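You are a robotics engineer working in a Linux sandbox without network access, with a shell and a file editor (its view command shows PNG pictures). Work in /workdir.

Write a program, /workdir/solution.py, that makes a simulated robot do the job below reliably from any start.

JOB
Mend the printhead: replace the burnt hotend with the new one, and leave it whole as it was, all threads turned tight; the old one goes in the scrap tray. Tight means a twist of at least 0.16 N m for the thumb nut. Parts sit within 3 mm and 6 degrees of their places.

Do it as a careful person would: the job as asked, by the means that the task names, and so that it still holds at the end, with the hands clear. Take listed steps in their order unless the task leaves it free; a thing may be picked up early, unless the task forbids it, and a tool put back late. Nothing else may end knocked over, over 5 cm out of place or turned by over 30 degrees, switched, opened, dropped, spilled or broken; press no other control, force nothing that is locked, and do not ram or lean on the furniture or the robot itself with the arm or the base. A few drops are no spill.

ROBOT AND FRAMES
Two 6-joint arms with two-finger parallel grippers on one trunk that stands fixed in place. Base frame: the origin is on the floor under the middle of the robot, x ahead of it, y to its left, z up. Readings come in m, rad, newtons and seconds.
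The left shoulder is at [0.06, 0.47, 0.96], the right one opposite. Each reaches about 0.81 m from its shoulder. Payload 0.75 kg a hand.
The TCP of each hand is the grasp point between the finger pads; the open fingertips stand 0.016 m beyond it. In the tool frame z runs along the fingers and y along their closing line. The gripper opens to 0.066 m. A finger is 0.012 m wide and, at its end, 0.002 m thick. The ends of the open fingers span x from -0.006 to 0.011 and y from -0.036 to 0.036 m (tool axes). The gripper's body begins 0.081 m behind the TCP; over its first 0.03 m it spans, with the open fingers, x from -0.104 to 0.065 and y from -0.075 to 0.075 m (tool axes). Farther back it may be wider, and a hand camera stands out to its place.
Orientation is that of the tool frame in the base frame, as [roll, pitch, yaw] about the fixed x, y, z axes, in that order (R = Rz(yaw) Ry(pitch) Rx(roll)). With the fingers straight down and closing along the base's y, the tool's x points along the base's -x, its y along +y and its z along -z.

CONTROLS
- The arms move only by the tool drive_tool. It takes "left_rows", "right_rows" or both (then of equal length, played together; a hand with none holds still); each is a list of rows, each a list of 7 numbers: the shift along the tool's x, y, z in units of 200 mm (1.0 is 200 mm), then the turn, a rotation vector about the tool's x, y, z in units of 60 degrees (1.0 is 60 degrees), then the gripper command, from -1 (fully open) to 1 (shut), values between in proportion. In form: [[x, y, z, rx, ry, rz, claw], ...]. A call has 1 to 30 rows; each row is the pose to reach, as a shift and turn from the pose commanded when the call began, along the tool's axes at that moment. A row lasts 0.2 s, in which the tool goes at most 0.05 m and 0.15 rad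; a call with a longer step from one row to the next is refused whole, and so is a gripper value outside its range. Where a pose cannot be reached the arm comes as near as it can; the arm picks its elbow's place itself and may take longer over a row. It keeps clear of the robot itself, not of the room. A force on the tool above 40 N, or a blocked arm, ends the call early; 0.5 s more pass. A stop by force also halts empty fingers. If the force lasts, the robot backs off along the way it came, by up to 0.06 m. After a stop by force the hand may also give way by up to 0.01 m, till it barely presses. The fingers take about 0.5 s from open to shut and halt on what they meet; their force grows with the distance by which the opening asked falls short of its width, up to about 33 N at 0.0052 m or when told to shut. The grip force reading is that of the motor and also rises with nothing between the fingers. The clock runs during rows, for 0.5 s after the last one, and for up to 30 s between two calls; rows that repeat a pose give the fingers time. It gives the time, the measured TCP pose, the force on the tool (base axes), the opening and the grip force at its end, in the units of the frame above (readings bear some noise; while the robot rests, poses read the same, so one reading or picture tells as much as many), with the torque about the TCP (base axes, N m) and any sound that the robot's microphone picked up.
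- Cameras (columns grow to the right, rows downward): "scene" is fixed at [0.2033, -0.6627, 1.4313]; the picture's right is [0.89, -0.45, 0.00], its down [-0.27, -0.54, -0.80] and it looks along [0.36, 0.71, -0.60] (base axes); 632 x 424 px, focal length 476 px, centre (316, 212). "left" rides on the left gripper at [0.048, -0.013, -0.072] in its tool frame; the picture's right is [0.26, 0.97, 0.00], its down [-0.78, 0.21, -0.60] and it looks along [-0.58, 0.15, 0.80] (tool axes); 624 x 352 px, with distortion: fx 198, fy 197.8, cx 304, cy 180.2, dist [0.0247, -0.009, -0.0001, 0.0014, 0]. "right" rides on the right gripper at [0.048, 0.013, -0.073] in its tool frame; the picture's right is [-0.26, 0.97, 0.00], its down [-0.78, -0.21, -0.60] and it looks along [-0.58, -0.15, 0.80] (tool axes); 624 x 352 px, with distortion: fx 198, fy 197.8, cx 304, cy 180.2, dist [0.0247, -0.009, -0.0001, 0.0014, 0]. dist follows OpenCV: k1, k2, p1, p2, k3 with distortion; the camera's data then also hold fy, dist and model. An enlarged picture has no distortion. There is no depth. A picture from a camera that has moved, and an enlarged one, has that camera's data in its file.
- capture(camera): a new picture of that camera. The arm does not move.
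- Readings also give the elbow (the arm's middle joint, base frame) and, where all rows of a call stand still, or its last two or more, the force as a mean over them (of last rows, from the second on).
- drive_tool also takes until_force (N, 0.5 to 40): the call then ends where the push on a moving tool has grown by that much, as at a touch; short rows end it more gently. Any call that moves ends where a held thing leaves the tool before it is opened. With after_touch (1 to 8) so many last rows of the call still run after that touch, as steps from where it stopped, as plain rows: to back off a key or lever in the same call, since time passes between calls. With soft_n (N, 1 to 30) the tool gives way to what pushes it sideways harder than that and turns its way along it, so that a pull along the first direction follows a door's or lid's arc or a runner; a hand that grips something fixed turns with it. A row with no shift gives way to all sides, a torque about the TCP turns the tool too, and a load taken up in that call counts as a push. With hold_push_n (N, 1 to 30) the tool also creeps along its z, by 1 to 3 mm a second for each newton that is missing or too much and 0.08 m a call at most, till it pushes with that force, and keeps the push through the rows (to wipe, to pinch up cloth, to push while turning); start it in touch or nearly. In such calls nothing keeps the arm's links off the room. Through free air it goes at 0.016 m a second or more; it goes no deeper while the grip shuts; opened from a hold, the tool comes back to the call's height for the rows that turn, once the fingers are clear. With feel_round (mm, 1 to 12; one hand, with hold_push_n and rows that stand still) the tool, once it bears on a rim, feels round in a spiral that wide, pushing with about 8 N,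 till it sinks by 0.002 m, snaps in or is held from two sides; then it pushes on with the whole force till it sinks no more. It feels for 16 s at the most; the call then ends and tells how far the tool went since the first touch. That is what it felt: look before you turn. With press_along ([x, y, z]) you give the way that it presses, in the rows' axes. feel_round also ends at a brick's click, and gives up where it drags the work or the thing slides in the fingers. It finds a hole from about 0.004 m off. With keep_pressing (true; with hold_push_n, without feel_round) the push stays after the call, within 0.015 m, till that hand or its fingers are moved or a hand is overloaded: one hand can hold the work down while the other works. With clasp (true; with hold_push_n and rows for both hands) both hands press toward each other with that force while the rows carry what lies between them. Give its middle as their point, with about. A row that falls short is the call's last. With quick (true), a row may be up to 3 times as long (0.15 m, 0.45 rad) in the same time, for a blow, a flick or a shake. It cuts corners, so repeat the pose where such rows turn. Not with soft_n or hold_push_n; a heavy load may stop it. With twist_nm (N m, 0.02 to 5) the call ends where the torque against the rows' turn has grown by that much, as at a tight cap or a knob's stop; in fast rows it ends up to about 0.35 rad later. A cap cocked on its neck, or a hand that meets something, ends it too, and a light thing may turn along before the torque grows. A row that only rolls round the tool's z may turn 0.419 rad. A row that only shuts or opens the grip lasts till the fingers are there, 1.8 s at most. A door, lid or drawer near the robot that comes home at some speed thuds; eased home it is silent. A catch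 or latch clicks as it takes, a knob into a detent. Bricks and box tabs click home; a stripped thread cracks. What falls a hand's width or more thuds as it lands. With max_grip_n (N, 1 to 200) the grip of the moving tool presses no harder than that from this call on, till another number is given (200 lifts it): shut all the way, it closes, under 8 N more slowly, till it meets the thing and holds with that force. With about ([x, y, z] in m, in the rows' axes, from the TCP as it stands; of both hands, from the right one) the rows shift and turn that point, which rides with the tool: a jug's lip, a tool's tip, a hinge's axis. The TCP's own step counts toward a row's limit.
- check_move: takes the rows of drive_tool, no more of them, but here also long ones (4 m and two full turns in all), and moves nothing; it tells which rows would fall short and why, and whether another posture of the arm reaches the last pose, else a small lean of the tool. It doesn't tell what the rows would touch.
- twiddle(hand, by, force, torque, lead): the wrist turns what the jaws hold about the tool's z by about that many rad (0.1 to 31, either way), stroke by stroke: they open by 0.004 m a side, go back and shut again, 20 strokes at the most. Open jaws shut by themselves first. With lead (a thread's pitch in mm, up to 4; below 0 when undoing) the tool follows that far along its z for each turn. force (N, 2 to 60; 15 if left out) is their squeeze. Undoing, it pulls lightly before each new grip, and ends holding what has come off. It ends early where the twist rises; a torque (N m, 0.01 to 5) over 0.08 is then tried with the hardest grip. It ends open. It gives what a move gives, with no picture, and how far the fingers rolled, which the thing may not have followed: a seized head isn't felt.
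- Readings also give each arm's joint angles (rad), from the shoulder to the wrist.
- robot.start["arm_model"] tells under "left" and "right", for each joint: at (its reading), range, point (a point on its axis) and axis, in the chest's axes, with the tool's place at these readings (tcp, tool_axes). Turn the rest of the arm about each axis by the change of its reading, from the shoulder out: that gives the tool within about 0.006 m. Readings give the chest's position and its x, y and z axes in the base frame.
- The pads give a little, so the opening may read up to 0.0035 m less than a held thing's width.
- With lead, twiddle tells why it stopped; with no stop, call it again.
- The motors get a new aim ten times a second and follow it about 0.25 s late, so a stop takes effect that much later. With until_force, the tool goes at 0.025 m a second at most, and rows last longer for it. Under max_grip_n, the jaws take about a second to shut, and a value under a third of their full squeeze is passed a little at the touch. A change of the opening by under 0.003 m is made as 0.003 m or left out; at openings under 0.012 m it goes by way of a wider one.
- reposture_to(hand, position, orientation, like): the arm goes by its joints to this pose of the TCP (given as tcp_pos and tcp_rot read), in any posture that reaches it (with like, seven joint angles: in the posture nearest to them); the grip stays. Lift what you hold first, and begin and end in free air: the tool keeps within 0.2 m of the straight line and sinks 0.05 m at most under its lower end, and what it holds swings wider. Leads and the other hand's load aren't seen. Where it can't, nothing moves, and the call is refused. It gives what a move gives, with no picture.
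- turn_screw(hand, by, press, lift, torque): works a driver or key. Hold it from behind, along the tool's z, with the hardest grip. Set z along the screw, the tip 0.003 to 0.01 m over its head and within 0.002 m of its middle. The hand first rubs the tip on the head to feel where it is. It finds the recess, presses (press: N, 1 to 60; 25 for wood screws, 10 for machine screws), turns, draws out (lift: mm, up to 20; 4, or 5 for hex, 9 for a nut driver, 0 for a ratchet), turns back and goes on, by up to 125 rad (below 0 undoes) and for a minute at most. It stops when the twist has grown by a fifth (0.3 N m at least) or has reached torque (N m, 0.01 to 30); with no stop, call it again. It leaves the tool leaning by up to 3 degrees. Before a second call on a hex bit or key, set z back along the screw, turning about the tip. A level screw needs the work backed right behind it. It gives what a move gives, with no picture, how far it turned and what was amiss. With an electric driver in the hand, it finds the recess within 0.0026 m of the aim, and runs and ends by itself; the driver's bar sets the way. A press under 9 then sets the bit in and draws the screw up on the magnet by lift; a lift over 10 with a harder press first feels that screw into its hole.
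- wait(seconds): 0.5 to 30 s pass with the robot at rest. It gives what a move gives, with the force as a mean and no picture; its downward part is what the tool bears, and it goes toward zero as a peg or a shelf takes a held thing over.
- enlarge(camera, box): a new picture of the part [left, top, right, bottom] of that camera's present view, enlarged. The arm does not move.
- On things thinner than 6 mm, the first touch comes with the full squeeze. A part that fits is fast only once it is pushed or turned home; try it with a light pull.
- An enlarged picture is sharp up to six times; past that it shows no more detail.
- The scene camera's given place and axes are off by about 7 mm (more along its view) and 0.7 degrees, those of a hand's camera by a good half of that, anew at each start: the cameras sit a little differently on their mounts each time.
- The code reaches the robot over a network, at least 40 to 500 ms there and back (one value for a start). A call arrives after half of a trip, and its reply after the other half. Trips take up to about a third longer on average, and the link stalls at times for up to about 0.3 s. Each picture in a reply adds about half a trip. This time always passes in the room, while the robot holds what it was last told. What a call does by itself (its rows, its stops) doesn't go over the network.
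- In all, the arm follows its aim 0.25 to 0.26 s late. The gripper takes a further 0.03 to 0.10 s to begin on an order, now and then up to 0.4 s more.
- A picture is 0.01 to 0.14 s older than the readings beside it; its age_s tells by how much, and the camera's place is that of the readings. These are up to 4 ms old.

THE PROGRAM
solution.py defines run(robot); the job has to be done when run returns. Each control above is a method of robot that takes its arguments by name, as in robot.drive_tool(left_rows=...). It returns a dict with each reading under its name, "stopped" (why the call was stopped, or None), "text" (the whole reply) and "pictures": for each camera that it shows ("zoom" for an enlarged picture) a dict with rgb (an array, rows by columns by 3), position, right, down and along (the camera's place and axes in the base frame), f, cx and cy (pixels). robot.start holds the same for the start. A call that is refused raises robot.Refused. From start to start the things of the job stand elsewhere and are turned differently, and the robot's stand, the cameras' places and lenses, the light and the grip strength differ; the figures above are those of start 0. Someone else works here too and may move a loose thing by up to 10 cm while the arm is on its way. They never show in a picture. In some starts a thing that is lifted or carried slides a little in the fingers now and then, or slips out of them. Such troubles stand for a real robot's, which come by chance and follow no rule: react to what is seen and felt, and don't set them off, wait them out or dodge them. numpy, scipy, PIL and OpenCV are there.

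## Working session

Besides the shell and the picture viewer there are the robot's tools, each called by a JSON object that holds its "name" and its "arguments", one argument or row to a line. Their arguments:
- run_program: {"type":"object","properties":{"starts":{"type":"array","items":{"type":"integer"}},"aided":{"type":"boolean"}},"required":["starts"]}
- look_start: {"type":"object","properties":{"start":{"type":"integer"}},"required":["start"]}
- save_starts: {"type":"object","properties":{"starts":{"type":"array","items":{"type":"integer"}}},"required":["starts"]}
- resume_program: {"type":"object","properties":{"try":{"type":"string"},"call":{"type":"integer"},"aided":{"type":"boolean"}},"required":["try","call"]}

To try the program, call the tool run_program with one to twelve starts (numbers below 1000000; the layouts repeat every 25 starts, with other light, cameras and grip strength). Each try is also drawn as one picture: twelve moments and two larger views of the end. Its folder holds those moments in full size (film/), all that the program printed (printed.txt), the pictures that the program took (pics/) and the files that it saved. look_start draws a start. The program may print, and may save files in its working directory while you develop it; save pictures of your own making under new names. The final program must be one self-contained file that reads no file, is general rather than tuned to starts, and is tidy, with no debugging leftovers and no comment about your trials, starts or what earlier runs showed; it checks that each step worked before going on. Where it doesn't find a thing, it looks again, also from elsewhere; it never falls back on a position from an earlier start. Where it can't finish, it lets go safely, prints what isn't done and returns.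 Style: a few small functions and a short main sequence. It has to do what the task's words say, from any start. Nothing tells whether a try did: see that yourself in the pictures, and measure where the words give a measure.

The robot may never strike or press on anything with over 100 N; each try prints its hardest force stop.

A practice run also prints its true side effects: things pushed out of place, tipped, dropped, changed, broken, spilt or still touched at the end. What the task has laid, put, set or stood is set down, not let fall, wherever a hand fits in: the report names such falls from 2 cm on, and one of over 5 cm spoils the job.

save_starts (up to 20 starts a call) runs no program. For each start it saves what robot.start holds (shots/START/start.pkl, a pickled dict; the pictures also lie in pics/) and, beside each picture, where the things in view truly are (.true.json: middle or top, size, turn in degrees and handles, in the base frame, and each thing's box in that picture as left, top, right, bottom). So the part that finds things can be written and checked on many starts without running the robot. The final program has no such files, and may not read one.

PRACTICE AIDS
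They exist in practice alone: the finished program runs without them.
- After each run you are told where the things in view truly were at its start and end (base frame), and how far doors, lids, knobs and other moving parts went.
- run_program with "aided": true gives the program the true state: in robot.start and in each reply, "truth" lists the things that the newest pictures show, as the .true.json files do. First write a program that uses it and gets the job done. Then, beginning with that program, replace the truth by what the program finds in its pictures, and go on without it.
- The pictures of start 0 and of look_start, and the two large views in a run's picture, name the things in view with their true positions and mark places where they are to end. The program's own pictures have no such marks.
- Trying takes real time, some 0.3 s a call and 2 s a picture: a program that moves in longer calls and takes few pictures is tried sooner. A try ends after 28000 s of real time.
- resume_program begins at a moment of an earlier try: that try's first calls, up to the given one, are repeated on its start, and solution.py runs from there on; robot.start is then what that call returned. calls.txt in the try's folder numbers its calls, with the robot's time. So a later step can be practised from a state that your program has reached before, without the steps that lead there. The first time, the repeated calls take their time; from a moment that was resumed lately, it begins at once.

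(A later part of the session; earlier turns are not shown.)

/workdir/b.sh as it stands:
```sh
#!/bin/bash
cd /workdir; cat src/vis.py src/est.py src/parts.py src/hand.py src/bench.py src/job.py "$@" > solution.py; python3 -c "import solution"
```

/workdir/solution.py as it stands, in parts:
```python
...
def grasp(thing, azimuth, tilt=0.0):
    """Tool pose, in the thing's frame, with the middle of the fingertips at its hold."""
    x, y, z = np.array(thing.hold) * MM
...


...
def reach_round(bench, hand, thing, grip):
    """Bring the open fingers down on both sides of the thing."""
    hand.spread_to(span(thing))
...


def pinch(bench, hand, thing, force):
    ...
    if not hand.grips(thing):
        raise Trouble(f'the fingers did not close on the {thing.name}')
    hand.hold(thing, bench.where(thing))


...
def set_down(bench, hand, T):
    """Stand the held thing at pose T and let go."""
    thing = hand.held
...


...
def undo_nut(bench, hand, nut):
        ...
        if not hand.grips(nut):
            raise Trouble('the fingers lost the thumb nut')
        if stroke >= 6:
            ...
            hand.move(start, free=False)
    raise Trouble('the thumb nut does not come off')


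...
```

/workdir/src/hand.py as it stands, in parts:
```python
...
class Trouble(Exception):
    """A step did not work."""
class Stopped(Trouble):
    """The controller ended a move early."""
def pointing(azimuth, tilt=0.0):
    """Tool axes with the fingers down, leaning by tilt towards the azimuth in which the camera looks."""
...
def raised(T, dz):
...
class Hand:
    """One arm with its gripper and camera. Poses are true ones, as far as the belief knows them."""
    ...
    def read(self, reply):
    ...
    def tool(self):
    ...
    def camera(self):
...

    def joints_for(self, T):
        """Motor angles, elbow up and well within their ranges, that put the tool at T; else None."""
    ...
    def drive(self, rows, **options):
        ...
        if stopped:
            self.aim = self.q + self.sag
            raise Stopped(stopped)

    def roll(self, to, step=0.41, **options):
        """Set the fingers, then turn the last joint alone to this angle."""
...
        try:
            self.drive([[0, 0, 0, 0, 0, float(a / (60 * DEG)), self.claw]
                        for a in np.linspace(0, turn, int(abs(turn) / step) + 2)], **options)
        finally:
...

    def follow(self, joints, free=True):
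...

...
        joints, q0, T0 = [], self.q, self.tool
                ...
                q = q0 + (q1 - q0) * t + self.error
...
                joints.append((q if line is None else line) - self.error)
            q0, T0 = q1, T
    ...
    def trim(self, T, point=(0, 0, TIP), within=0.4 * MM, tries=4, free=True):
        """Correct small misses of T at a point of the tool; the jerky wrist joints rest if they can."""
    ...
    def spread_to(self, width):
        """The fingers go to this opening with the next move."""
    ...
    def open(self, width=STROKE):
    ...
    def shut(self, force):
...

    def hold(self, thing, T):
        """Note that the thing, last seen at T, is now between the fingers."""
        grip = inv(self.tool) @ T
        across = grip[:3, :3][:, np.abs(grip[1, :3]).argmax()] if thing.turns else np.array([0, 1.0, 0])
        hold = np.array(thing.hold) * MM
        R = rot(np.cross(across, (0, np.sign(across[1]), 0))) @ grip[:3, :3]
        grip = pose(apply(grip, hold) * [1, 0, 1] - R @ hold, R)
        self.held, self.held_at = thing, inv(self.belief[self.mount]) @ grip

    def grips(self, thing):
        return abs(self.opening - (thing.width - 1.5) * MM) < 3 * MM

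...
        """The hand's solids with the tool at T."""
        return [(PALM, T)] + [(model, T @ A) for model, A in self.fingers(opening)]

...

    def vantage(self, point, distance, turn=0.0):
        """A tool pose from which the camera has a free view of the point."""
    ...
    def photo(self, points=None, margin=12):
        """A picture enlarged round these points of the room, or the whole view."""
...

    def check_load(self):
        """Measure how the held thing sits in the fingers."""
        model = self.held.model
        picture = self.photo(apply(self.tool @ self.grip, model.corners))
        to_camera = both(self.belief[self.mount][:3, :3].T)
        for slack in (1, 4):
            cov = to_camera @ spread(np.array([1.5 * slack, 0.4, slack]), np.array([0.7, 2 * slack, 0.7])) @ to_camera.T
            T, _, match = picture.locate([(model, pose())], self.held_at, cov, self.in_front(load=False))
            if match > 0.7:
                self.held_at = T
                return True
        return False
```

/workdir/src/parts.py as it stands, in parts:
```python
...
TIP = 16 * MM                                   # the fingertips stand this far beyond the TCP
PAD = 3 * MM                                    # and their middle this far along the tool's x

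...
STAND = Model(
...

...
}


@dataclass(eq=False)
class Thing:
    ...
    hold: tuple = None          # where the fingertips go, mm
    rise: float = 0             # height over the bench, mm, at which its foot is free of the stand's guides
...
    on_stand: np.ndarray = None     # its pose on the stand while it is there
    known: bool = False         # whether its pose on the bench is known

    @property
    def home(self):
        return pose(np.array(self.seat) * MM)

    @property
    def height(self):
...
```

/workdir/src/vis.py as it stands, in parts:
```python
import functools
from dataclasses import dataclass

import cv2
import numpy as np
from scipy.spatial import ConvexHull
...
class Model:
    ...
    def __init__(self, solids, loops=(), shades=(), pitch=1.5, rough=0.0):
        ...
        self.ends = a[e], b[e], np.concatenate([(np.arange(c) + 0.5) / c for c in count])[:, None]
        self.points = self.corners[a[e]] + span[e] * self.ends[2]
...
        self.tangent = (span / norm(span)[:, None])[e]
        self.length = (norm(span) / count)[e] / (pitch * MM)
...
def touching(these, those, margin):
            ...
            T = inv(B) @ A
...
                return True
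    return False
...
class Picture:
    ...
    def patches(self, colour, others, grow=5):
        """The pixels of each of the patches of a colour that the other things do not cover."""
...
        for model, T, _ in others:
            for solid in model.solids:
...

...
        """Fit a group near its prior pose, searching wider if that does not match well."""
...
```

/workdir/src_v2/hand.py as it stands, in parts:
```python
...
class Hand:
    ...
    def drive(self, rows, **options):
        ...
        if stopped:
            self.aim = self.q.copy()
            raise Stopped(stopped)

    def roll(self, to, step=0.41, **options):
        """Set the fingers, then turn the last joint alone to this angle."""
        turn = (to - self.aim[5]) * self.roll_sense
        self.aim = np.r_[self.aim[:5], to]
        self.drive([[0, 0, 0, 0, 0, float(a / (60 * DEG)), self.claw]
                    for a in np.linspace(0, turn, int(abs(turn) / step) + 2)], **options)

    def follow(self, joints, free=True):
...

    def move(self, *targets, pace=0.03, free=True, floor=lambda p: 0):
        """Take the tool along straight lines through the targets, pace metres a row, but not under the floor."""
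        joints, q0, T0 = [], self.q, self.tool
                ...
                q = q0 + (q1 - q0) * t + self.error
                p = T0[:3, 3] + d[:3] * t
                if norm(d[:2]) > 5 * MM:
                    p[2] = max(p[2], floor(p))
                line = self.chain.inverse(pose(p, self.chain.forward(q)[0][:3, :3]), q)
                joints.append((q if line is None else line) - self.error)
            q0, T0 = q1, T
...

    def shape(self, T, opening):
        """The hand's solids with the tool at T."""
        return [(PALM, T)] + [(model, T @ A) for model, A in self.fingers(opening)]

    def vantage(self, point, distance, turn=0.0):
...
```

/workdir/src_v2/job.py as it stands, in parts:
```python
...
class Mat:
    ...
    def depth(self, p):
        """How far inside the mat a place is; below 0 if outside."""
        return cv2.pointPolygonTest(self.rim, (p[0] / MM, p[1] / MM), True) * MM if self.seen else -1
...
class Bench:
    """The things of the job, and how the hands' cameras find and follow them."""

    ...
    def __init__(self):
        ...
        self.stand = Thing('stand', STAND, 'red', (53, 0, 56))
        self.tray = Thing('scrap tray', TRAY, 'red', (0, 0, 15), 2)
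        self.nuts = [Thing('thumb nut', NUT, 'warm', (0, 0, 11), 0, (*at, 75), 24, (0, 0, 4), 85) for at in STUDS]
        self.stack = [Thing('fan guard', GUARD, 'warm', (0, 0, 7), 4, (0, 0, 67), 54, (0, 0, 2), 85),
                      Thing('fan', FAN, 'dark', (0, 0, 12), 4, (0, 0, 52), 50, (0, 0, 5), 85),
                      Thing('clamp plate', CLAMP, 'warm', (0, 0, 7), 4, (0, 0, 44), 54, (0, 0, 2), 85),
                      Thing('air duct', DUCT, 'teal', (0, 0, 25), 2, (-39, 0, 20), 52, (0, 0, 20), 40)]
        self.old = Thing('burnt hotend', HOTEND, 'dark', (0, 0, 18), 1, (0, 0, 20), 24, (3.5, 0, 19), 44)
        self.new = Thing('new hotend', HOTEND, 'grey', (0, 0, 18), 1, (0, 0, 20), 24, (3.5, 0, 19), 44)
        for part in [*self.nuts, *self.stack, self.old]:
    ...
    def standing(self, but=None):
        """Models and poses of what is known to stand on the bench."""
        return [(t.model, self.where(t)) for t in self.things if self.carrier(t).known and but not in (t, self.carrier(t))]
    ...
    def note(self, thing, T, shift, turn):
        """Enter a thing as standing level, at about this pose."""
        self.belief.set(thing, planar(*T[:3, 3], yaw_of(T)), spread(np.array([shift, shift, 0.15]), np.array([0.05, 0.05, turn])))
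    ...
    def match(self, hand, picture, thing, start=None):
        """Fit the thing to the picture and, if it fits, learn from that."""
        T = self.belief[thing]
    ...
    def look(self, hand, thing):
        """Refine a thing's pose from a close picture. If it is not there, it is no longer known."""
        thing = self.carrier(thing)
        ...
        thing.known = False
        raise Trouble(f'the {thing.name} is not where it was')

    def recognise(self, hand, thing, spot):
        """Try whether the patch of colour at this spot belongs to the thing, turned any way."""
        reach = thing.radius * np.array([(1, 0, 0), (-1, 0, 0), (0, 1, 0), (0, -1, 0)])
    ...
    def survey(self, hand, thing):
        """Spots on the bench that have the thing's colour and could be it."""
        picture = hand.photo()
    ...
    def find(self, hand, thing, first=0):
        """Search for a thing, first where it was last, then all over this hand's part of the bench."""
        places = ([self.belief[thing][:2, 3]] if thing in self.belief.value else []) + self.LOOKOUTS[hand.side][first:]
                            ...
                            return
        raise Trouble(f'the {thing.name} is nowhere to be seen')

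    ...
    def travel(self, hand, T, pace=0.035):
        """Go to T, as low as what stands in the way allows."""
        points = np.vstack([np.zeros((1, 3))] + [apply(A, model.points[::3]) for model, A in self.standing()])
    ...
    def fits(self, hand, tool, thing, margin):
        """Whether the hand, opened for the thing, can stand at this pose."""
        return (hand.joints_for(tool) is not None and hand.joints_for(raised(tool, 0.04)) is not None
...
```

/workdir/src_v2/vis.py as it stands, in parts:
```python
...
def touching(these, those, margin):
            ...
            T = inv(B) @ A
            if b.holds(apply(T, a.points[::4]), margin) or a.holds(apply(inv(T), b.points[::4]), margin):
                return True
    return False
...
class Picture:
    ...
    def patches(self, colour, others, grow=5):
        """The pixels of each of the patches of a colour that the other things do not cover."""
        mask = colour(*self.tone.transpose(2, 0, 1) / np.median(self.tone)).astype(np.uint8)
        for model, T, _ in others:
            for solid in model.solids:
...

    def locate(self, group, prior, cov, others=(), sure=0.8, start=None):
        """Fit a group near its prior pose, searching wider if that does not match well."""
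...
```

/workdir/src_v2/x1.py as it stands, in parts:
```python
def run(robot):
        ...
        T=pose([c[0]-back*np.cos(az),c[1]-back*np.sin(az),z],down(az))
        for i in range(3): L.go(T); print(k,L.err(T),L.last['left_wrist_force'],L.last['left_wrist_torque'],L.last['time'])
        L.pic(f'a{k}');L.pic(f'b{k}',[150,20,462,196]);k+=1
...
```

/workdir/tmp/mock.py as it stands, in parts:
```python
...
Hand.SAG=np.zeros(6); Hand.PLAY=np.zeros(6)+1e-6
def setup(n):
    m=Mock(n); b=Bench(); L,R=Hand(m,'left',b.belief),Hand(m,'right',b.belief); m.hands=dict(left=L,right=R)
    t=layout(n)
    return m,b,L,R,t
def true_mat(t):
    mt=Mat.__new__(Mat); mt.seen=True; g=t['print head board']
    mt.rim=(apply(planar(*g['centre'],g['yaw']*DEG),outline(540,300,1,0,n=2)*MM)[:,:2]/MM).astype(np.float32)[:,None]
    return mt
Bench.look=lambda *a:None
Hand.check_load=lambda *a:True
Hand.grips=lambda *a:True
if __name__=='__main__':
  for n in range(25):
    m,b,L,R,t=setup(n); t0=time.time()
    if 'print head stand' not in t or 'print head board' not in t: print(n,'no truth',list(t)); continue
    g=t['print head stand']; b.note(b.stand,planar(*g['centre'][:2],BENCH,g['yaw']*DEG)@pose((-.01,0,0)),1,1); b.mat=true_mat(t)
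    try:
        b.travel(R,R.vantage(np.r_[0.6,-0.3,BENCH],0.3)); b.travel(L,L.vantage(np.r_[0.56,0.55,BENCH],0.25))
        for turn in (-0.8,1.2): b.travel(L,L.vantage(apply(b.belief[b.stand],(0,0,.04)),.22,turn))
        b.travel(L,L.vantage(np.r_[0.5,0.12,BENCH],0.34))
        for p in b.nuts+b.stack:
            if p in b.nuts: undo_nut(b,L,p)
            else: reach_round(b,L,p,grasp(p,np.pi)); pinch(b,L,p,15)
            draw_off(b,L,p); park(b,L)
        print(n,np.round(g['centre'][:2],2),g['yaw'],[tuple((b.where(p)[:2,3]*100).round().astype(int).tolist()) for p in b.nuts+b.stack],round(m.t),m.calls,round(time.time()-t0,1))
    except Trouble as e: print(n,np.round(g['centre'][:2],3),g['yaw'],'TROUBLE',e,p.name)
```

```bash
cd /workdir; rm -rf src_v2; cp -r src src_v2; python3 - <<'EOF'
s=open('src/vis.py').read()
s=s.replace('''        mask = colour(*self.tone.transpose(2, 0, 1) / np.median(self.tone)).astype(np.uint8)
''','''        light = self.tone.sum(2)
        white = np.median(self.tone[light >= np.percentile(light, 90)], 0)
        ground = cv2.medianBlur(self.rgb, 61).astype(np.float32)
        odd = norm(self.tone - ground) > 0.2 * (norm(ground) + 20)
        mask = colour(*(self.tone / white).transpose(2, 0, 1), odd).astype(np.uint8)
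''')
s=s.replace('''        self.points = self.corners[a[e]] + span[e] * self.ends[2]
''','''        self.points = self.corners[a[e]] + span[e] * self.ends[2]
        self.size = norm(np.vstack(self.solids)).max()
''')
s=s.replace('''            if b.holds(apply(T, a.points[::4]), margin) or a.holds(apply(inv(T), b.points[::4]), margin):
''','''            if norm(T[:3, 3]) < a.size + b.size + margin and (
                    b.holds(apply(T, a.points[::4]), margin) or a.holds(apply(inv(T), b.points[::4]), margin)):
''')
s=s.replace("def locate(self, group, prior, cov, others=(), sure=0.8, start=None):","def locate(self, group, prior, cov, others=(), sure=0.88, start=None):")
open('src/vis.py','w').write(s)

s=open('src/parts.py').read()
a=s.index('COLOURS = {');b=s.index('@dataclass')
s=s[:a]+'''COLOURS = {                                     # from a pixel's share of white, and whether it stands out
    'red': lambda r, g, b, odd: (r > 2.8 * g) & (r > 2.4 * b) & (r > 0.15),
    'warm': lambda r, g, b, odd: (r > 1.8 * b) & (g > 1.2 * b) & (r > 0.25),
    'teal': lambda r, g, b, odd: (g > 1.9 * r) & (g > 0.87 * b) & (g > 0.15),
    'blue': lambda r, g, b, odd: (b > 1.45 * r) & (b > 1.15 * g) & (b > 0.2),
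    'dull': lambda r, g, b, odd: odd & (b < 1.45 * r) & (r < 1.8 * b) & (r < 0.6),
}


'''+s[b:]
s=s.replace('''    rise: float = 0             # height over the bench, mm, at which its foot is free of the stand's guides
''','''    rise: float = 0             # height over the bench, mm, at which its foot is free of the stand's guides
    squeeze: float = 20         # N
''')
open('src/parts.py','w').write(s)

s=open('src/hand.py').read()
s=s.replace('''            self.aim = self.q.copy()
            raise Stopped(stopped)
''','''            self.aim = self.q + self.sag
            raise Stopped(stopped)
''')
s=s.replace('''        turn = (to - self.aim[5]) * self.roll_sense
        self.aim = np.r_[self.aim[:5], to]
        self.drive([[0, 0, 0, 0, 0, float(a / (60 * DEG)), self.claw]
                    for a in np.linspace(0, turn, int(abs(turn) / step) + 2)], **options)
''','''        turn, arm = (to - self.aim[5]) * self.roll_sense, self.aim[:5]
        self.aim = np.r_[arm, to]
        try:
            self.drive([[0, 0, 0, 0, 0, float(a / (60 * DEG)), self.claw]
                        for a in np.linspace(0, turn, int(abs(turn) / step) + 2)], **options)
        finally:
            self.aim = np.r_[arm, self.aim[5]]
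''')
s=s.replace('''    def move(self, *targets, pace=0.03, free=True, floor=lambda p: 0):
        """Take the tool along straight lines through the targets, pace metres a row, but not under the floor."""''','''    def move(self, *targets, pace=0.03, free=True, dodge=lambda T: T):
        """Take the tool along straight lines through the targets, pace metres a row; dodge may bend the way."""''')
s=s.replace('''                p = T0[:3, 3] + d[:3] * t
                if norm(d[:2]) > 5 * MM:
                    p[2] = max(p[2], floor(p))
                line = self.chain.inverse(pose(p, self.chain.forward(q)[0][:3, :3]), q)
''','''                on_line = pose(T0[:3, 3] + d[:3] * t, self.chain.forward(q)[0][:3, :3])
                line = self.chain.inverse(dodge(on_line) if norm(d[:2]) > 5 * MM or norm(d[3:]) > 0.1 else on_line, q)
''')
s=s.replace('''    def shape(self, T, opening):
        """The hand's solids with the tool at T."""
        return [(PALM, T)] + [(model, T @ A) for model, A in self.fingers(opening)]
''','''    def shape(self, T, opening=None):
        """The hand's solids with the tool at T."""
        return [(PALM, T)] + [(model, T @ A) for model, A in self.fingers(opening)]

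    def rise(self, dz, pace=0.015):
        self.move(raised(self.tool, dz), pace=pace, free=False)
''')
open('src/hand.py','w').write(s)
EOF
cat > src/bench.py <<'EOF'


# ---------------------------------------------------------------- what stands on the bench

class Mat:
    """The outline of the blue mat, as far as pictures have shown it."""

    def __init__(self):
        self.rim = np.zeros((0, 2), np.float32)

    def add(self, hand, picture, others):
        blue = max(picture.patches(COLOURS['blue'], others), key=len, default=[])
        if len(blue) > 1500:
            points = hand.on_plane(picture, blue, MAT_TOP)[:, :2]
            points = points[norm(points - hand.camera[:2, 3]) < 0.3] / MM
            if len(points) > 1500:
                self.rim = cv2.convexHull(np.vstack([self.rim, points]).astype(np.float32))[:, 0]

    def depth(self, p):
        """How far inside the mat a place is; below 0 if outside."""
        return cv2.pointPolygonTest(self.rim, (p[0] / MM, p[1] / MM), True) * MM if len(self.rim) else -1

    def level(self, p):
        return MAT_TOP if self.depth(p) > 0 else BENCH


class Bench:
    """The things of the job, and how the hands' cameras find and follow them."""

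    LIMITS = np.array([(0.39, -0.55), (0.76, 0.62)])
    LOOKOUTS = {'left': [(0.53, 0.36), (0.58, 0.1), (0.5, 0.52), (0.46, 0.1)],
                'right': [(0.6, -0.3), (0.55, -0.05)]}
    GOOD = 0.75                                         # share of a thing's edges that a picture has to show

    def __init__(self, robot):
        self.belief, self.mat = Belief(), Mat()
        self.left, self.right = Hand(robot, 'left', self.belief), Hand(robot, 'right', self.belief)
        self.stand = Thing('stand', STAND, 'red', (53, 0, 56))
        self.tray = Thing('scrap tray', TRAY, 'red', (0, 0, 18), 2)
        self.nuts = [Thing('thumb nut', NUT, 'warm', (0, 0, 9), 0, (*at, 75), 24, (0, 0, 4), 85, 15) for at in STUDS]
        self.guard = Thing('fan guard', GUARD, 'warm', (0, 0, 7), 4, (0, 0, 67), 54, (0, 0, 2), 85)
        self.fan = Thing('fan', FAN, 'dull', (0, 0, 10), 4, (0, 0, 52), 50, (0, 0, 5), 85)
        self.clamp = Thing('clamp plate', CLAMP, 'warm', (0, 0, 7), 4, (0, 0, 44), 54, (0, 0, 2), 85)
        self.duct = Thing('air duct', DUCT, 'teal', (0, 0, 22), 2, (-39, 0, 20), 52, (0, 0, 20), 27, 30)
        self.old, self.new = (Thing(name, HOTEND, 'dull', (-6, 0, 16), 1, (0, 0, 20), 24, (3.5, 0, 18), 32)
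                              for name in ('burnt hotend', 'new hotend'))
        self.covers = [*self.nuts, self.guard, self.fan, self.clamp, self.duct]
        for part in [*self.covers, self.old]:
            part.on_stand = part.home
        self.things = [self.stand, self.tray, *self.covers, self.old, self.new]

    def carrier(self, thing):
        return thing if thing.on_stand is None else self.stand

    def where(self, thing):
        return self.belief[thing] if thing.on_stand is None else self.belief[self.stand] @ thing.on_stand

    def group(self, thing):
        riders = [t for t in self.things if thing is self.stand and t.on_stand is not None]
        return [(thing.model, pose())] + [(t.model, t.on_stand) for t in riders]

    def standing(self, *but):
        """Models and poses of what is known to stand on the bench."""
        return [(t.model, self.where(t)) for t in self.things
                if self.carrier(t).known and t not in but and self.carrier(t) not in but]

    def hiding(self, hand, *but):
        """What may hide a thing from this hand's camera."""
        return hand.in_front() + [(model, inv(hand.camera) @ T, 0.8 * MM) for model, T in self.standing(*but)]

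    def note(self, thing, T, shift, turn):
        """Enter a thing as standing level, at about this pose."""
        cov = spread(np.array([shift, shift, 0.15]), np.array([0.05, 0.05, turn]))
        self.belief.set(thing, planar(*T[:3, 3], yaw_of(T)), cov)
        thing.known, thing.on_stand = True, None

    def nudged(self, thing, shift=0.7, turn=0.5):
        self.belief.loosen(self.carrier(thing), spread(np.array([shift, shift, 0]), np.array([0, 0, turn])))

    # ------------------------------------------------------------ looking

    def match(self, hand, picture, thing, start=None):
        """Fit the thing to the picture and, if it fits, learn from that."""
        T = self.belief[thing]
        effects, prior = hand.effects(T, thing), inv(hand.camera) @ T
        view = self.group(thing), prior, self.belief.link(effects)[1], self.hiding(hand, thing)
        T, cov, match = picture.locate(*view, start=start)
        if match > self.GOOD:
            self.belief.learn(effects, gap(prior, T), cov)
        return match > self.GOOD

    def look(self, hand, thing):
        """Refine a thing's pose from a close picture. If it is not there, it is no longer known."""
        thing = self.carrier(thing)
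        picture = hand.photo(np.vstack([apply(self.belief[thing] @ A, m.corners) for m, A in self.group(thing)]))
        for shift in (3, 8, 0):
            if self.match(hand, picture, thing):
                return
            self.nudged(thing, shift, shift)
        thing.known = False
        raise Trouble(f'the {thing.name} is not where it was')

    def inspect(self, hand, part, near, cov):
        """A part's pose on the stand, sought about the given one; None if it is not there."""
        stand = inv(hand.camera) @ self.belief[self.stand]
        picture = hand.photo(apply(self.belief[self.stand] @ near, part.model.corners), 20)
        R = both(stand[:3, :3])
        T, _, match = picture.locate([(part.model, pose())], stand @ near, R @ cov @ R.T, self.hiding(hand, part))
        return inv(stand) @ T if match > self.GOOD else None

    def recognise(self, hand, thing, spot):
        """Try whether the patch of colour at this spot belongs to the thing, turned any way."""
        reach = 1.1 * thing.radius + norm(thing.patch[:2]) * MM
        picture = hand.photo(spot + reach * np.array([(1, 0, 0), (-1, 0, 0), (0, 1, 0), (0, -1, 0)]))
        to_camera, group, others = inv(hand.camera), self.group(thing), self.hiding(hand, thing)
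        last = yaw_of(self.belief[thing]) if thing in self.belief.value else 0
        R = both(to_camera[:3, :3])
        cov = R @ spread(np.array([5, 5, 6]), np.array([2.5, 2.5, 8 if thing.turns else 0.1])) @ R.T
        found, half = [], 180 / thing.turns if thing.turns else 1
        for yaw in last + np.arange(-half, half, 15) * DEG:
            T = to_camera @ planar(*spot, yaw) @ pose(-np.array(thing.patch) * MM)
            found += [(score, T, hit) for score, hit in picture.search(group, T, cov, others, 2400, 2)]
        fits = [picture.fit(group, hit, T, cov, others) for _, T, hit in sorted(found, key=lambda f: -f[0])[:8]]
        T, _, match = max(fits, key=lambda f: f[2], default=(None, None, 0))
        if match < 0.8:
            return False
        seen = hand.camera @ T
        self.note(thing, planar(*seen[:2, 3], self.mat.level(seen[:2, 3]), yaw_of(seen)), 30, 10)
        thing.known = self.match(hand, picture, thing, T)
        return thing.known

    def survey(self, hand, thing):
        """Spots on the bench that have the thing's colour and could be it."""
        picture, others, spots = hand.photo(), self.hiding(hand, thing), []
        self.mat.add(hand, picture, others)
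        for px in picture.patches(COLOURS[thing.colour], others):
            spot = hand.on_plane(picture, px.mean(0), BENCH + thing.patch[2] * MM)
            spot = hand.on_plane(picture, px.mean(0), self.mat.level(spot) + thing.patch[2] * MM)
            size = np.sqrt(len(px)) * apply(inv(hand.camera), spot)[2] / picture.f[0]
            inside = np.all((spot[:2] > self.LIMITS[0] - 0.02) & (spot[:2] < self.LIMITS[1]))
            if inside and 0.01 < size < 3 * thing.radius:
                spots.append(spot)
        return spots

    def find(self, hand, thing, first=0):
        """Search for a thing, first where it was last, then all over this hand's part of the bench."""
        places = [self.belief[thing][:2, 3]] if thing in self.belief.value else []
        places += self.LOOKOUTS[hand.side][first:] + self.LOOKOUTS[hand.side][:first]
        for turn in (0, 0.8, -0.8):
            for place in places:
                T = hand.vantage(np.r_[place, BENCH], 0.32, turn)
                if T is not None:
                    self.travel(hand, T)
                    for spot in sorted(self.survey(hand, thing), key=lambda p: norm(p[:2] - places[0]))[:4]:
                        if self.recognise(hand, thing, spot):
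                            return
        raise Trouble(f'the {thing.name} is nowhere to be seen')

    # ------------------------------------------------------------ free ways and places

    def travel(self, hand, T, pace=0.035):
        """Go to T, as low as what stands in the way allows."""
        things = np.vstack([np.zeros((1, 3))] + [apply(A, model.points[::5]) for model, A in self.standing()])
        solids = hand.shape(pose()) + ([(hand.held.model, hand.grip)] if hand.held else [])
        own = np.vstack([apply(A, model.points[::8]) for model, A in solids])

        def dodge(A):
            X = apply(A, own)
            tops = things[:, 2] - 2 * np.maximum(0, cdist(X[:, :2], things[:, :2]) - 0.015)
            return raised(A, max(0, (np.maximum(tops.max(1), MAT_TOP) + 10 * MM - X[:, 2]).max()))

        up = dodge(hand.tool)
        hand.move(*[up][:int(up[2, 3] > hand.tool[2, 3])], dodge(T), T, pace=pace, dodge=dodge)

    def fits(self, hand, tool, thing, margin, *but):
        """Whether the hand, opened for the thing, can stand at this pose."""
        return (hand.joints_for(tool) is not None and hand.joints_for(raised(tool, 0.04)) is not None
                and apply(tool, PALM.corners)[:, 2].min() > MAT_TOP + 6 * MM
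                and not touching(hand.shape(tool, span(thing)), self.standing(self.carrier(thing), *but), margin))

    def free_places(self, thing, near, yaws):
        """Level, free places for the thing, the nearest first."""
        low, high = self.LIMITS + np.array([[1], [-1]]) * (thing.radius + 0.015)
        grid = np.mgrid[low[0]:high[0]:0.01, low[1]:high[1]:0.01].reshape(2, -1).T
        for p in grid[np.argsort(norm(grid - near))[:1200]]:
            if abs(self.mat.depth(p)) > thing.radius + 0.012:
                for yaw in yaws:
                    T = planar(*p, self.mat.level(p), yaw)
                    if not touching([(thing.model, T)], self.standing(thing), 22 * MM):
                        yield T
EOF
sed -i 's/^from scipy.spatial import ConvexHull/from scipy.spatial import ConvexHull\nfrom scipy.spatial.distance import cdist/' src/vis.py
sed -i 's#src/hand.py src/job.py#src/hand.py src/bench.py src/job.py#' b.sh; sed -i "s/'hand','job'/'hand','bench','job'/" tmp/sf.py
```

```text
(no output)
```

```bash
cd /workdir; cat > src/job.py <<'EOF'


# ---------------------------------------------------------------- taking and setting down

def span(thing):
    return min((thing.width + 24) * MM, Hand.STROKE)


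def grasp(thing, azimuth=np.pi, tilt=0.0):
    """Tool pose, in the thing's frame, with the middle of the fingertips at its hold."""
    x, y, z = np.array(thing.hold) * MM
    if not thing.turns and not tilt:
        return pose((0, 0, z), pointing(azimuth)) @ pose((0, 0, -TIP))
    return pose((x, y, z + 4 * MM * np.sin(tilt)), pointing(azimuth, tilt)) @ pose((-PAD, 0, -TIP))


def grasps(thing):
    """All the grips that the thing allows, the most upright and square first."""
    sides = range(180, 540, {0: 30, 4: 90}.get(thing.turns, 180))
    skews = range(-40, 41, 5) if thing.model is HOTEND else (0, 10, -10)
    options = sorted(itertools.product(range(0, 56, 5), skews, sides), key=lambda o: o[0] + 1.5 * abs(o[1]))
    return [grasp(thing, (side + skew) * DEG, tilt * DEG) for tilt, skew, side in options]


def reach_round(bench, hand, thing, grip):
    """Bring the open fingers down on both sides of the thing."""
    hand.spread_to(span(thing))
    clear = thing.height - thing.hold[2] * MM
    bench.travel(hand, raised(bench.where(thing) @ grip, clear + 20 * MM))
    bench.look(hand, thing)
    hand.move(raised(bench.where(thing) @ grip, clear + 4 * MM), pace=0.012)
    bench.look(hand, thing)
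    hand.trim(raised(bench.where(thing) @ grip, clear + 4 * MM), within=1.5 * MM)
    hand.move(bench.where(thing) @ grip, pace=0.008)
    hand.trim(bench.where(thing) @ grip, within=0.7 * MM)


def pick_up(bench, hand, thing, grip):
    """Take the thing and lift it clear of the bench, or of the guides on the stand."""
    reach_round(bench, hand, thing, grip)
    if thing.on_stand is not None and thing in bench.nuts and lift_of(thing) < THREAD + 3 * MM:
        undo(bench, hand, thing)
    hand.shut(thing.squeeze)
    if not hand.grips(thing):
        raise Trouble(f'the fingers did not close on the {thing.name}')
    T, carrier = bench.where(thing), bench.carrier(thing)
    free = BENCH + thing.rise * MM - T[2, 3] if carrier is bench.stand else 0
    hand.hold(thing, T)
    bench.lose(thing, T)
    hand.rise(max(free, 0) + 10 * MM, pace=0.008)
    if carrier is bench.stand:
        bench.nudged(carrier)
        bench.look(hand, carrier)
    hand.check_load()


def set_down(bench, hand, T):
    """Stand the held thing at pose T and let go."""
    thing = hand.held
    bench.travel(hand, raised(T, 8 * MM) @ inv(hand.grip))
    hand.check_load()
    hand.move(raised(T, -1.5 * MM) @ inv(hand.grip), pace=0.005, free=False)
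    bench.note(thing, planar(*hand.load[:2, 3], T[2, 3], yaw_of(hand.load)), 1.5, 1.5)
    hand.open(span(thing))
    hand.rise(thing.height - thing.hold[2] * MM + 20 * MM)
    bench.look(hand, thing)


def first_place(bench, hand, thing, grip, places):
    """The first of the places that the hand can serve with this grip, or None."""
    return next((T for T in places if bench.fits(hand, T @ grip, thing, 10 * MM, bench.tray)), None)


def ferry(bench, hand, thing, places):
    """Move the thing to one of the places, with any grip that allows it. False if none does."""
    if hand.held is not thing:
        grip = next((grip for grip in grasps(thing) if bench.fits(hand, bench.where(thing) @ grip, thing, 4 * MM)
                     and first_place(bench, hand, thing, grip, places) is not None), None)
        if grip is None:
            return False
        pick_up(bench, hand, thing, grip)
    T = first_place(bench, hand, thing, inv(hand.grip), places)
    set_down(bench, hand, T if T is not None else planar(*hand.load[:2, 3], bench.mat.level(hand.load[:2, 3]), yaw_of(hand.load)))
    return T is not None


def parking(bench, thing, near, yaws, count=60):
    """Free places from which the left hand can take the thing upright."""
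    places = (T for T in bench.free_places(thing, near, yaws) if bench.fits(bench.left, T @ grasp(thing), thing, 14 * MM))
    return list(itertools.islice(places, count))


def beside_stand(bench, thing, turns=(0,)):
    stand, shoulder = bench.belief[bench.stand], bench.left.chain.point[0]
    return parking(bench, thing, (0.88 * stand[:3, 3] + 0.12 * shoulder)[:2], yaw_of(stand) + np.array(turns) * DEG)


def between_hands(bench, thing):
    """Places that both hands reach, with the thing pointing along the right arm."""
    way = HANDOVER - bench.right.chain.point[0][:2]
    return parking(bench, thing, HANDOVER, np.arctan2(way[1], way[0]) + np.array([np.pi, 0]))


def make_way(bench, hand):
    """Take a hand back to its own side of the bench."""
    bench.travel(hand, hand.vantage(np.r_[Bench.LOOKOUTS[hand.side][0], BENCH], 0.32))


def trace(bench, hand, thing):
    """See to it that it is known where a thing is."""
    if hand is bench.left and not bench.stand.known:
        bench.find(hand, bench.stand)
    if hand.held is thing or bench.carrier(thing).known:
        return
    if thing in bench.belief.value and hand is bench.left and norm(bench.belief[thing][:2, 3] - bench.belief[bench.stand][:2, 3]) < 0.07:
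        bench.travel(hand, hand.vantage(apply(bench.belief[bench.stand], thing.home[:3, 3]), 0.17))
        thing.on_stand = bench.inspect(hand, thing, thing.home, spread(np.array([1, 1, 4]), 3))
        if thing.on_stand is not None:
            return
    bench.find(hand, thing, first=int(thing.model is HOTEND))


def bring_near(bench, thing):
    """Get a thing to where the left hand can take it upright."""
    left, right = bench.left, bench.right
    if right.held is not thing:
        trace(bench, left, thing)
        if left.held is not thing and bench.fits(left, bench.where(thing) @ grasp(thing), thing, 4 * MM):
            return
        if ferry(bench, left, thing, beside_stand(bench, thing, range(0, 360, 45))):
            return
        make_way(bench, left)
        bench.find(right, thing)
    ferry(bench, right, thing, parking(bench, thing, HANDOVER, np.arange(0, 360, 45) * DEG))
    make_way(bench, right)
    raise Trouble(f'the {thing.name} lay out of the left hand\'s reach')


# ---------------------------------------------------------------- the thumb nuts

def lift_of(part):
    """How far a part on the stand is above its seat."""
    return part.on_stand[2, 3] - part.home[2, 3]


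def regrip(bench, hand, nut, roll):
    """Open the fingers, swing the wrist to this angle and centre it on the nut."""
    hand.spread_to(34 * MM)
    hand.roll(roll)
    azimuth = yaw_of(inv(bench.where(nut)) @ hand.tool) + np.pi
    hand.trim(bench.where(nut) @ grasp(nut, azimuth), within=1 * MM, tries=2)


def stroke(bench, hand, nut, way, **options):
    """One swing of the wrist on the nut: way 1 undoes it, -1 does it up."""
    regrip(bench, hand, nut, -way * SWING)
    hand.claw = 1.0
    hand.roll(way * SWING, **options)
    if not hand.grips(nut):
        raise Trouble('the fingers lost the thumb nut')
    nut.on_stand = raised(nut.home, np.clip(lift_of(nut) + way * PITCH * SWING / np.pi, 0, THREAD))


def undo(bench, hand, nut):
    """Turn the nut till a light pull lifts it."""
    for count in range(16):
        stroke(bench, hand, nut, 1, max_grip_n=15 if count else 30)
        if lift_of(nut) > THREAD - 0.2 * MM:
            start = hand.tool
            hand.rise(5 * MM)
            if hand.tool[2, 3] - start[2, 3] > 2.5 * MM:
                nut.on_stand = raised(nut.on_stand, hand.tool[2, 3] - start[2, 3])
                return
            hand.move(start, free=False)
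    raise Trouble('the thumb nut does not come off')


def wring(bench, hand, nut):
    """Turn on in small steps with the hardest grip; True once the twist shows the nut to be tight."""
    regrip(bench, hand, nut, 0.5)
    bench.nudged(bench.stand)
    bench.look(hand, bench.stand)
    regrip(bench, hand, nut, 0.4)
    hand.shut(200)
    for _ in range(12):
        hand.roll(hand.aim[5] - 0.05)
        if abs(hand.reply[hand.side + '_wrist_torque'][2]) > TWIST:
            return hand.grips(nut)
    return False


def do_up(bench, hand, nut):
    """Run the nut down its stud and tighten it."""
    reach_round(bench, hand, nut, grasp(nut))
    for _ in range(14):
        try:
            stroke(bench, hand, nut, -1, max_grip_n=15, twist_nm=0.08)
        except Stopped:
            if wring(bench, hand, nut):
                hand.roll(hand.aim[5] + 0.03)
                return
    raise Trouble('the thumb nut does not get tight')


# ---------------------------------------------------------------- putting parts on

def sight(bench, hand):
    """Measure the held part and the stand; gives the part's pose on the stand."""
    hand.check_load()
    bench.look(hand, bench.stand)
    return inv(bench.belief[bench.stand]) @ hand.load


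def enter(bench, hand, part, above):
    """Bring the held part's foot into its guides, trying round the aim if it catches."""
    entry = (part.rise - part.seat[2]) * MM
    bench.travel(hand, above(entry + 8 * MM))
    for aside in np.array([(0, 0), (0, 0), (1, 0), (-1, 0), (0, 1), (0, -1)]) * 0.7 * MM:
        sight(bench, hand)
        hand.move(above(entry + 3 * MM, aside), pace=0.01)
        sight(bench, hand)
        hand.trim(above(entry + 1.5 * MM, aside), hand.grip[:3, 3], within=0.25 * MM, tries=5)
        hand.move(above(entry - 5 * MM, aside), pace=0.002, free=False)
        bench.nudged(bench.stand, 0.4, 0.3)
        if sight(bench, hand)[2, 3] < part.rise * MM - 2.5 * MM:
            return
        hand.rise(8 * MM)
    raise Trouble(f'the {part.name} does not go on')


def seat(bench, hand, part):
    """Put the held part in its place on the stand."""
    def above(dz, aside=(0, 0)):
        return bench.belief[bench.stand] @ pose((*aside, dz)) @ part.home @ inv(hand.grip)

    rest = THREAD if part in bench.nuts else 0
    enter(bench, hand, part, above)
    hand.move(above(rest - 2 * MM), pace=0.005, free=False)
    if part is bench.duct:
        press_home(hand)
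    part.on_stand = raised(part.home, rest)
    hand.open(span(part))
    bench.nudged(bench.stand)
    verify(bench, hand, part, rest + 1.5 * MM)


def press_home(hand):
    hand.drive([[0, 0, 0, 0, 0, 0, hand.claw]] * 15, hold_push_n=26)
    hand.aim = hand.q + hand.sag


def verify(bench, hand, part, lift):
    """Draw the hand up and see that the part sits in its place, no more than lift above its seat."""
    hand.spread_to(span(part))
    bench.travel(hand, raised(bench.where(part) @ grasp(part), 40 * MM))
    guess, part.on_stand = part.on_stand, None
    bench.lose(part, bench.belief[bench.stand] @ guess)
    bench.look(hand, bench.stand)
    part.on_stand = bench.inspect(hand, part, guess, spread(np.array([0.4, 0.4, 2]), 1.5))
    if not sits(part, lift):
        raise Trouble(f'the {part.name} does not sit in its place')
    part.on_stand = raised(part.home, lift_of(part) * (lift_of(part) > 1.5 * MM))


def sits(part, lift):
    if part.on_stand is None:
        return False
    d = gap(part.home, part.on_stand)
    return norm(d[:2]) < 2 * MM and d[2] < lift and norm(d[3:6 if part.turns else 5]) < 4 * DEG


# ---------------------------------------------------------------- the steps

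def get_ready(bench):
    """Learn how the cameras sit, and find the stand and the scrap tray."""
    for hand, thing in [(bench.right, bench.tray), (bench.left, bench.stand)]:
        for place in [(0.56, np.sign(hand.chain.point[0][1]) * 0.52), *Bench.LOOKOUTS[hand.side]]:
            bench.travel(hand, hand.vantage(np.r_[place, BENCH], 0.28))
            if hand.calibrate():
                break
        bench.find(hand, thing)
        for turn in (-0.8, 1.2):
            T = hand.vantage(apply(bench.belief[thing], (0, 0, 0.04)), 0.22, turn)
            if T is not None:
                bench.travel(hand, T)
                bench.look(hand, thing)
        make_way(bench, hand)


def take_off(bench, part):
    """Take a part off the stand and leave it on the bench."""
    hand = bench.left
    trace(bench, hand, part)
    if part.on_stand is not None:
        pick_up(bench, hand, part, grasp(part))
    if hand.held:
        ferry(bench, hand, part, between_hands(bench, part) if part is bench.old else beside_stand(bench, part))


def scrap(bench, old):
    """The right hand lays the burnt hotend in the tray."""
    hand = bench.right
    make_way(bench, bench.left)
    if not hand.held:
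        bench.find(hand, bench.tray)
        bench.find(hand, old, first=1)
    places = [bench.belief[bench.tray] @ planar(0, 0, 4 * MM, yaw) @ pose((7 * MM, 0, 0)) for yaw in np.arange(0, 360, 15) * DEG]
    if not ferry(bench, hand, old, places):
        raise Trouble('the right hand cannot take the burnt hotend to the tray')
    make_way(bench, hand)


def put_on(bench, part):
    hand = bench.left
    trace(bench, hand, part)
    if sits(part, (THREAD if part in bench.nuts else 0) + 1.5 * MM):
        return
    if not hand.held:
        if part.on_stand is None:
            bring_near(bench, part)
        pick_up(bench, hand, part, grasp(part))
    seat(bench, hand, part)


def tighten(bench, nut):
    put_on(bench, nut)
    do_up(bench, bench.left, nut)
    nut.on_stand = nut.home
    bench.left.open(span(nut))
    verify(bench, bench.left, nut, 1.5 * MM)


def recover(bench, hand):
    """After trouble: note what the fingers have lost, and draw an empty hand up."""
    if hand.held and not hand.grips(hand.held):
        bench.lose(hand.held, hand.load)
        hand.held = None
    if not hand.held and hand.opening > 10 * MM:
        hand.open(hand.opening + 12 * MM)
    if not (hand.held and bench.stand.known) and hand.tool[2, 3] < BENCH + 0.13:
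        hand.rise(BENCH + 0.14 - hand.tool[2, 3])


def attempt(bench, step, *args):
    for _ in range(6):
        try:
            return step(bench, *args)
        except Trouble as trouble:
            print(f'Trying again: {trouble}.')
            for hand in (bench.left, bench.right):
                recover(bench, hand)
    raise Trouble('too many tries')


def plan(bench):
    return ([(get_ready,), (bring_near, bench.new)]
            + [(take_off, part) for part in [*bench.covers, bench.old]] + [(scrap, bench.old)]
            + [(put_on, part) for part in [bench.new, bench.duct, bench.clamp, bench.fan, bench.guard]]
            + [(tighten, nut) for nut in bench.nuts])
EOF
python3 - <<'EOF'
s=open('/workdir/src/vis.py').read()
s=s.replace("import functools\n","import functools\nimport itertools\n")
open('/workdir/src/vis.py','w').write(s)
s=open('/workdir/src/parts.py').read()
s=s.replace('''PAD = 3 * MM ''','''PITCH, THREAD = 0.8 * MM, 4.8 * MM              # of the studs; a nut is free this far over its seat
SWING = 2.8                                     # on a nut, the wrist rolls from this angle to its opposite
TWIST = 0.27                                    # N m read at the wrist, friction included, for a tight nut
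HANDOVER = np.array([0.46, 0.06])               # both hands reach the bench about here
PAD = 3 * MM ''')
open('/workdir/src/parts.py','w').write(s)
s=open('/workdir/src/hand.py').read()
s=s.replace('''    def joints_for(self, T):''','''    @property
    def load(self):
        return self.tool @ self.grip

    def joints_for(self, T):''')
a=s.index('    def hold(self, thing, T):');b=s.index('    def shape(self')
s=s[:a]+'''    def hold(self, thing, T):
        """Note that the thing, last seen at T, is now between the fingers, which have squared it."""
        grip = inv(self.tool) @ T
        if not thing.turns:
            grip = grip @ planar(0, 0, 0, np.arctan2(-grip[1, 0], grip[1, 1]))
        across = grip[:3, :3][:, np.abs(grip[1, :2]).argmax()]
        hold = np.array(thing.hold) * MM
        R = rot(np.cross(across, (0, np.sign(across[1]), 0))) @ grip[:3, :3]
        grip = pose(apply(grip, hold) * [1, 0, 1] - R @ hold, R)
        self.held, self.held_at = thing, inv(self.belief[self.mount]) @ grip

    def grips(self, thing):
        return -5 * MM < self.opening - thing.width * MM < 12 * MM

'''+s[b:]
a=s.index('    def check_load(self):')
s=s[:a]+'''    def check_load(self):
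        """Measure how the held thing sits in the fingers."""
        if not self.grips(self.held):
            raise Trouble(f'the {self.held.name} has slipped out')
        model = self.held.model
        picture = self.photo(apply(self.load, model.corners), 18)
        R = both(self.belief[self.mount][:3, :3].T)
        for shift, turn in [((1.5, 0.4, 1), (0.7, 2, 0.7)), ((5, 1, 4), (2, 10, 2)), ((5, 3, 4), (10, 12, 12))]:
            cov = R @ spread(np.array(shift), np.array(turn)) @ R.T
            T, _, match = picture.locate([(model, pose())], self.held_at, cov, self.in_front(load=False))
            if match > 0.75:
                self.held_at = T
                return True
        return False
'''
open('/workdir/src/hand.py','w').write(s)
s=open('/workdir/src/bench.py').read()
s=s.replace('''    def nudged(self''','''    def lose(self, thing, T):
        """Enter a thing as no longer known; it was last at about T."""
        self.note(thing, T, 30, 10)
        thing.known = False

    def nudged(self''')
s=s.replace('''"""Go to T, as low as what stands in the way allows."""''','''"""Go to T, or to a safe height over it, as low as what stands in the way allows."""''')
s=s.replace("dodge(T), T, pace=pace","dodge(T), pace=pace")
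open('/workdir/src/bench.py','w').write(s)

s=open('/workdir/tmp/mock.py').read()
a=s.index('def setup(n):')
s=s[:a]+'''def setup(n):
    m=Mock(n); b=Bench(m); m.hands=dict(left=b.left,right=b.right)
    t=layout(n)
    return m,b,t
Bench.look=lambda *a:None
Hand.check_load=lambda *a:True
Hand.grips=lambda *a:True
Hand.calibrate=lambda *a:True
Bench.inspect=lambda s,h,p,near,cov:near
S.wring=lambda *a:True
S.do_up=lambda *a:None
def find(s,hand,thing,first=0):
    if thing not in s.belief.value:
        g=t[{'stand':'print head stand'}.get(thing.name,thing.name)]
        if thing is s.stand: s.note(thing,planar(*g['centre'][:2],BENCH,g['yaw']*DEG)@pose((-.01,0,0)),1,1)
        elif thing is s.tray: s.note(thing,planar(*g['centre'][:2],MAT_TOP,g['yaw']*DEG),1,1)
        else: s.note(thing,planar(*g['centre'][:2],MAT_TOP,(g['yaw']-180)*DEG)@pose((.007,0,0)),1,1)
    T=hand.vantage(np.r_[s.belief[thing][:2,3],BENCH],.32)
    if T is not None: s.travel(hand,T)
    thing.known=True
Bench.find=find
_pu=S.pick_up
def pu(b,h,th,grip):
    if th.model is HOTEND and th.on_stand is None:
        z=grip[:3,2];note.append(f"{h.side[0]} tilt {np.arccos(-z[2])/DEG:.0f} az {(np.arctan2(-grip[0,1],grip[1,1])/DEG+180)%360:.0f}")
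    _pu(b,h,th,grip)
S.pick_up=pu
if __name__=='__main__':
  for n in map(int,sys.argv[1:]) if sys.argv[1:] else range(25):
    m,b,t=setup(n); t0=time.time();note=[]
    if any(k not in t for k in('print head stand','print head board','new hotend','scrap tray')): print(n,'no truth'); continue
    g=t['print head board'];b.mat.rim=(apply(planar(*g['centre'],g['yaw']*DEG),outline(540,300,1,0,n=2)*MM)[:,:2]/MM).astype(np.float32)
    try:
        for step,*a in plan(b):
            step(b,*a)
            if step in(take_off,bring_near): note.append(tuple((b.where(a[0])[:2,3]*100).round().astype(int).tolist()))
        print(n,np.round(b.where(b.stand)[:2,3],2),*note,round(m.t),m.calls,round(time.time()-t0,1))
    except Trouble as e: print(n,np.round(b.where(b.stand)[:2,3],2),*note,'TROUBLE',e,step.__name__,[x.name for x in a])
'''
open('/workdir/tmp/mock.py','w').write(s)
EOF
cd tmp; time python3 mock.py 0 1 3 4 2>&1 | tail -20
```

```text
Traceback (most recent call last):
  File "/workdir/tmp/mock.py", line 58, in <module>
    step(b,*a)
    ~~~~^^^^^^
  File "<string>", line 1261, in get_ready
  File "/workdir/tmp/mock.py", line 39, in find
    elif thing is s.tray: s.note(thing,planar(*g['centre'][:2],MAT_TOP,g['yaw']*DEG),1,1)
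                                               ~^^^^^^^^^^
KeyError: 'centre'
real	0m1.050s
user	0m0.712s
sys	0m0.157s
```

```bash
cd /workdir/tmp; sed -i "s/planar(\*g\['centre'\]\[:2\],MAT_TOP,g\['yaw'\]\*DEG),1,1)/planar(*g.get('centre',g.get('top'))[:2],MAT_TOP,g['yaw']*DEG),1,1)/" mock.py; time python3 mock.py 0 1 3 4 2>&1 | tail -20; cat ../src/{vis,est,parts,hand,bench,job}.py | wc -l
```

```text
0 [0.48 0.37] TROUBLE the new hotend lay out of the left hand's reach bring_near ['new hotend']
1 [0.56 0.35] TROUBLE the new hotend lay out of the left hand's reach bring_near ['new hotend']
3 [0.49 0.31] TROUBLE the new hotend lay out of the left hand's reach bring_near ['new hotend']
4 [0.46 0.29] TROUBLE the new hotend lay out of the left hand's reach bring_near ['new hotend']
1339
real	0m51.255s
user	0m50.272s
sys	0m0.386s
```

```bash
cd /workdir/tmp; cat > k2.py <<'EOF'
import mock
from mock import *
for n in (0,1,3,4,5,6):
    m,b,t=setup(n);mock.t=t
    g=t['print head board'];b.mat.rim=(apply(planar(*g['centre'],g['yaw']*DEG),outline(540,300,1,0,n=2)*MM)[:,:2]/MM).astype(np.float32)
    b.find(b.left,b.stand);b.find(b.left,b.new);T=b.where(b.new);print(n,T[:2,3].round(3),round(yaw_of(T)/DEG))
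    for tilt in range(30,65,5):
        row=''
        for skew in range(-60,61,5):
            for side in(0,):
                G=T@grasp(b.new,(side+skew)*DEG,tilt*DEG)
                row+='.' if b.left.joints_for(G) is None else 'r' if b.left.joints_for(raised(G,.04)) is None else 'O'
        print(tilt,row,round((apply(G,PALM.corners)[:,2].min()-MAT_TOP)*1000))
EOF
python3 k2.py
```

```text
0 [0.66 0.05] -87
30 ......................... 48
35 ......................... 40
40 ......................... 31
45 ......................... 22
50 ......................... 13
55 ......................... 5
60 ......................... -4
1 [0.66 0.06] -91
30 ......................... 48
35 ......................... 40
40 ......................... 31
45 ......................... 22
50 ......................... 13
55 ......................... 5
60 .....................O... -4
3 [0.66 0.05] -90
30 ......................... 48
35 ......................... 40
40 ......................... 31
45 ......................... 22
50 ......................... 13
55 .....................O... 5
60 ......................... -4
4 [0.65 0.04] -87
30 ......................... 48
35 ......................... 40
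40 ......................... 31
45 ......................... 22
50 .....................OOO. 13
55 ....................O...O 5
60 ....................O.... -4
5 [0.66 0.07] -88
30 ......................... 48
35 ......................... 40
40 ......................... 31
45 ......................... 22
50 .....................OOOO 13
55 ....................OO... 5
60 ....................O.... -4
6 [0.65 0.04] -88
30 ......................... 48
35 ......................... 40
40 ......................... 31
45 ......................... 22
50 ......................... 13
55 ......................... 5
60 ......................... -4
```

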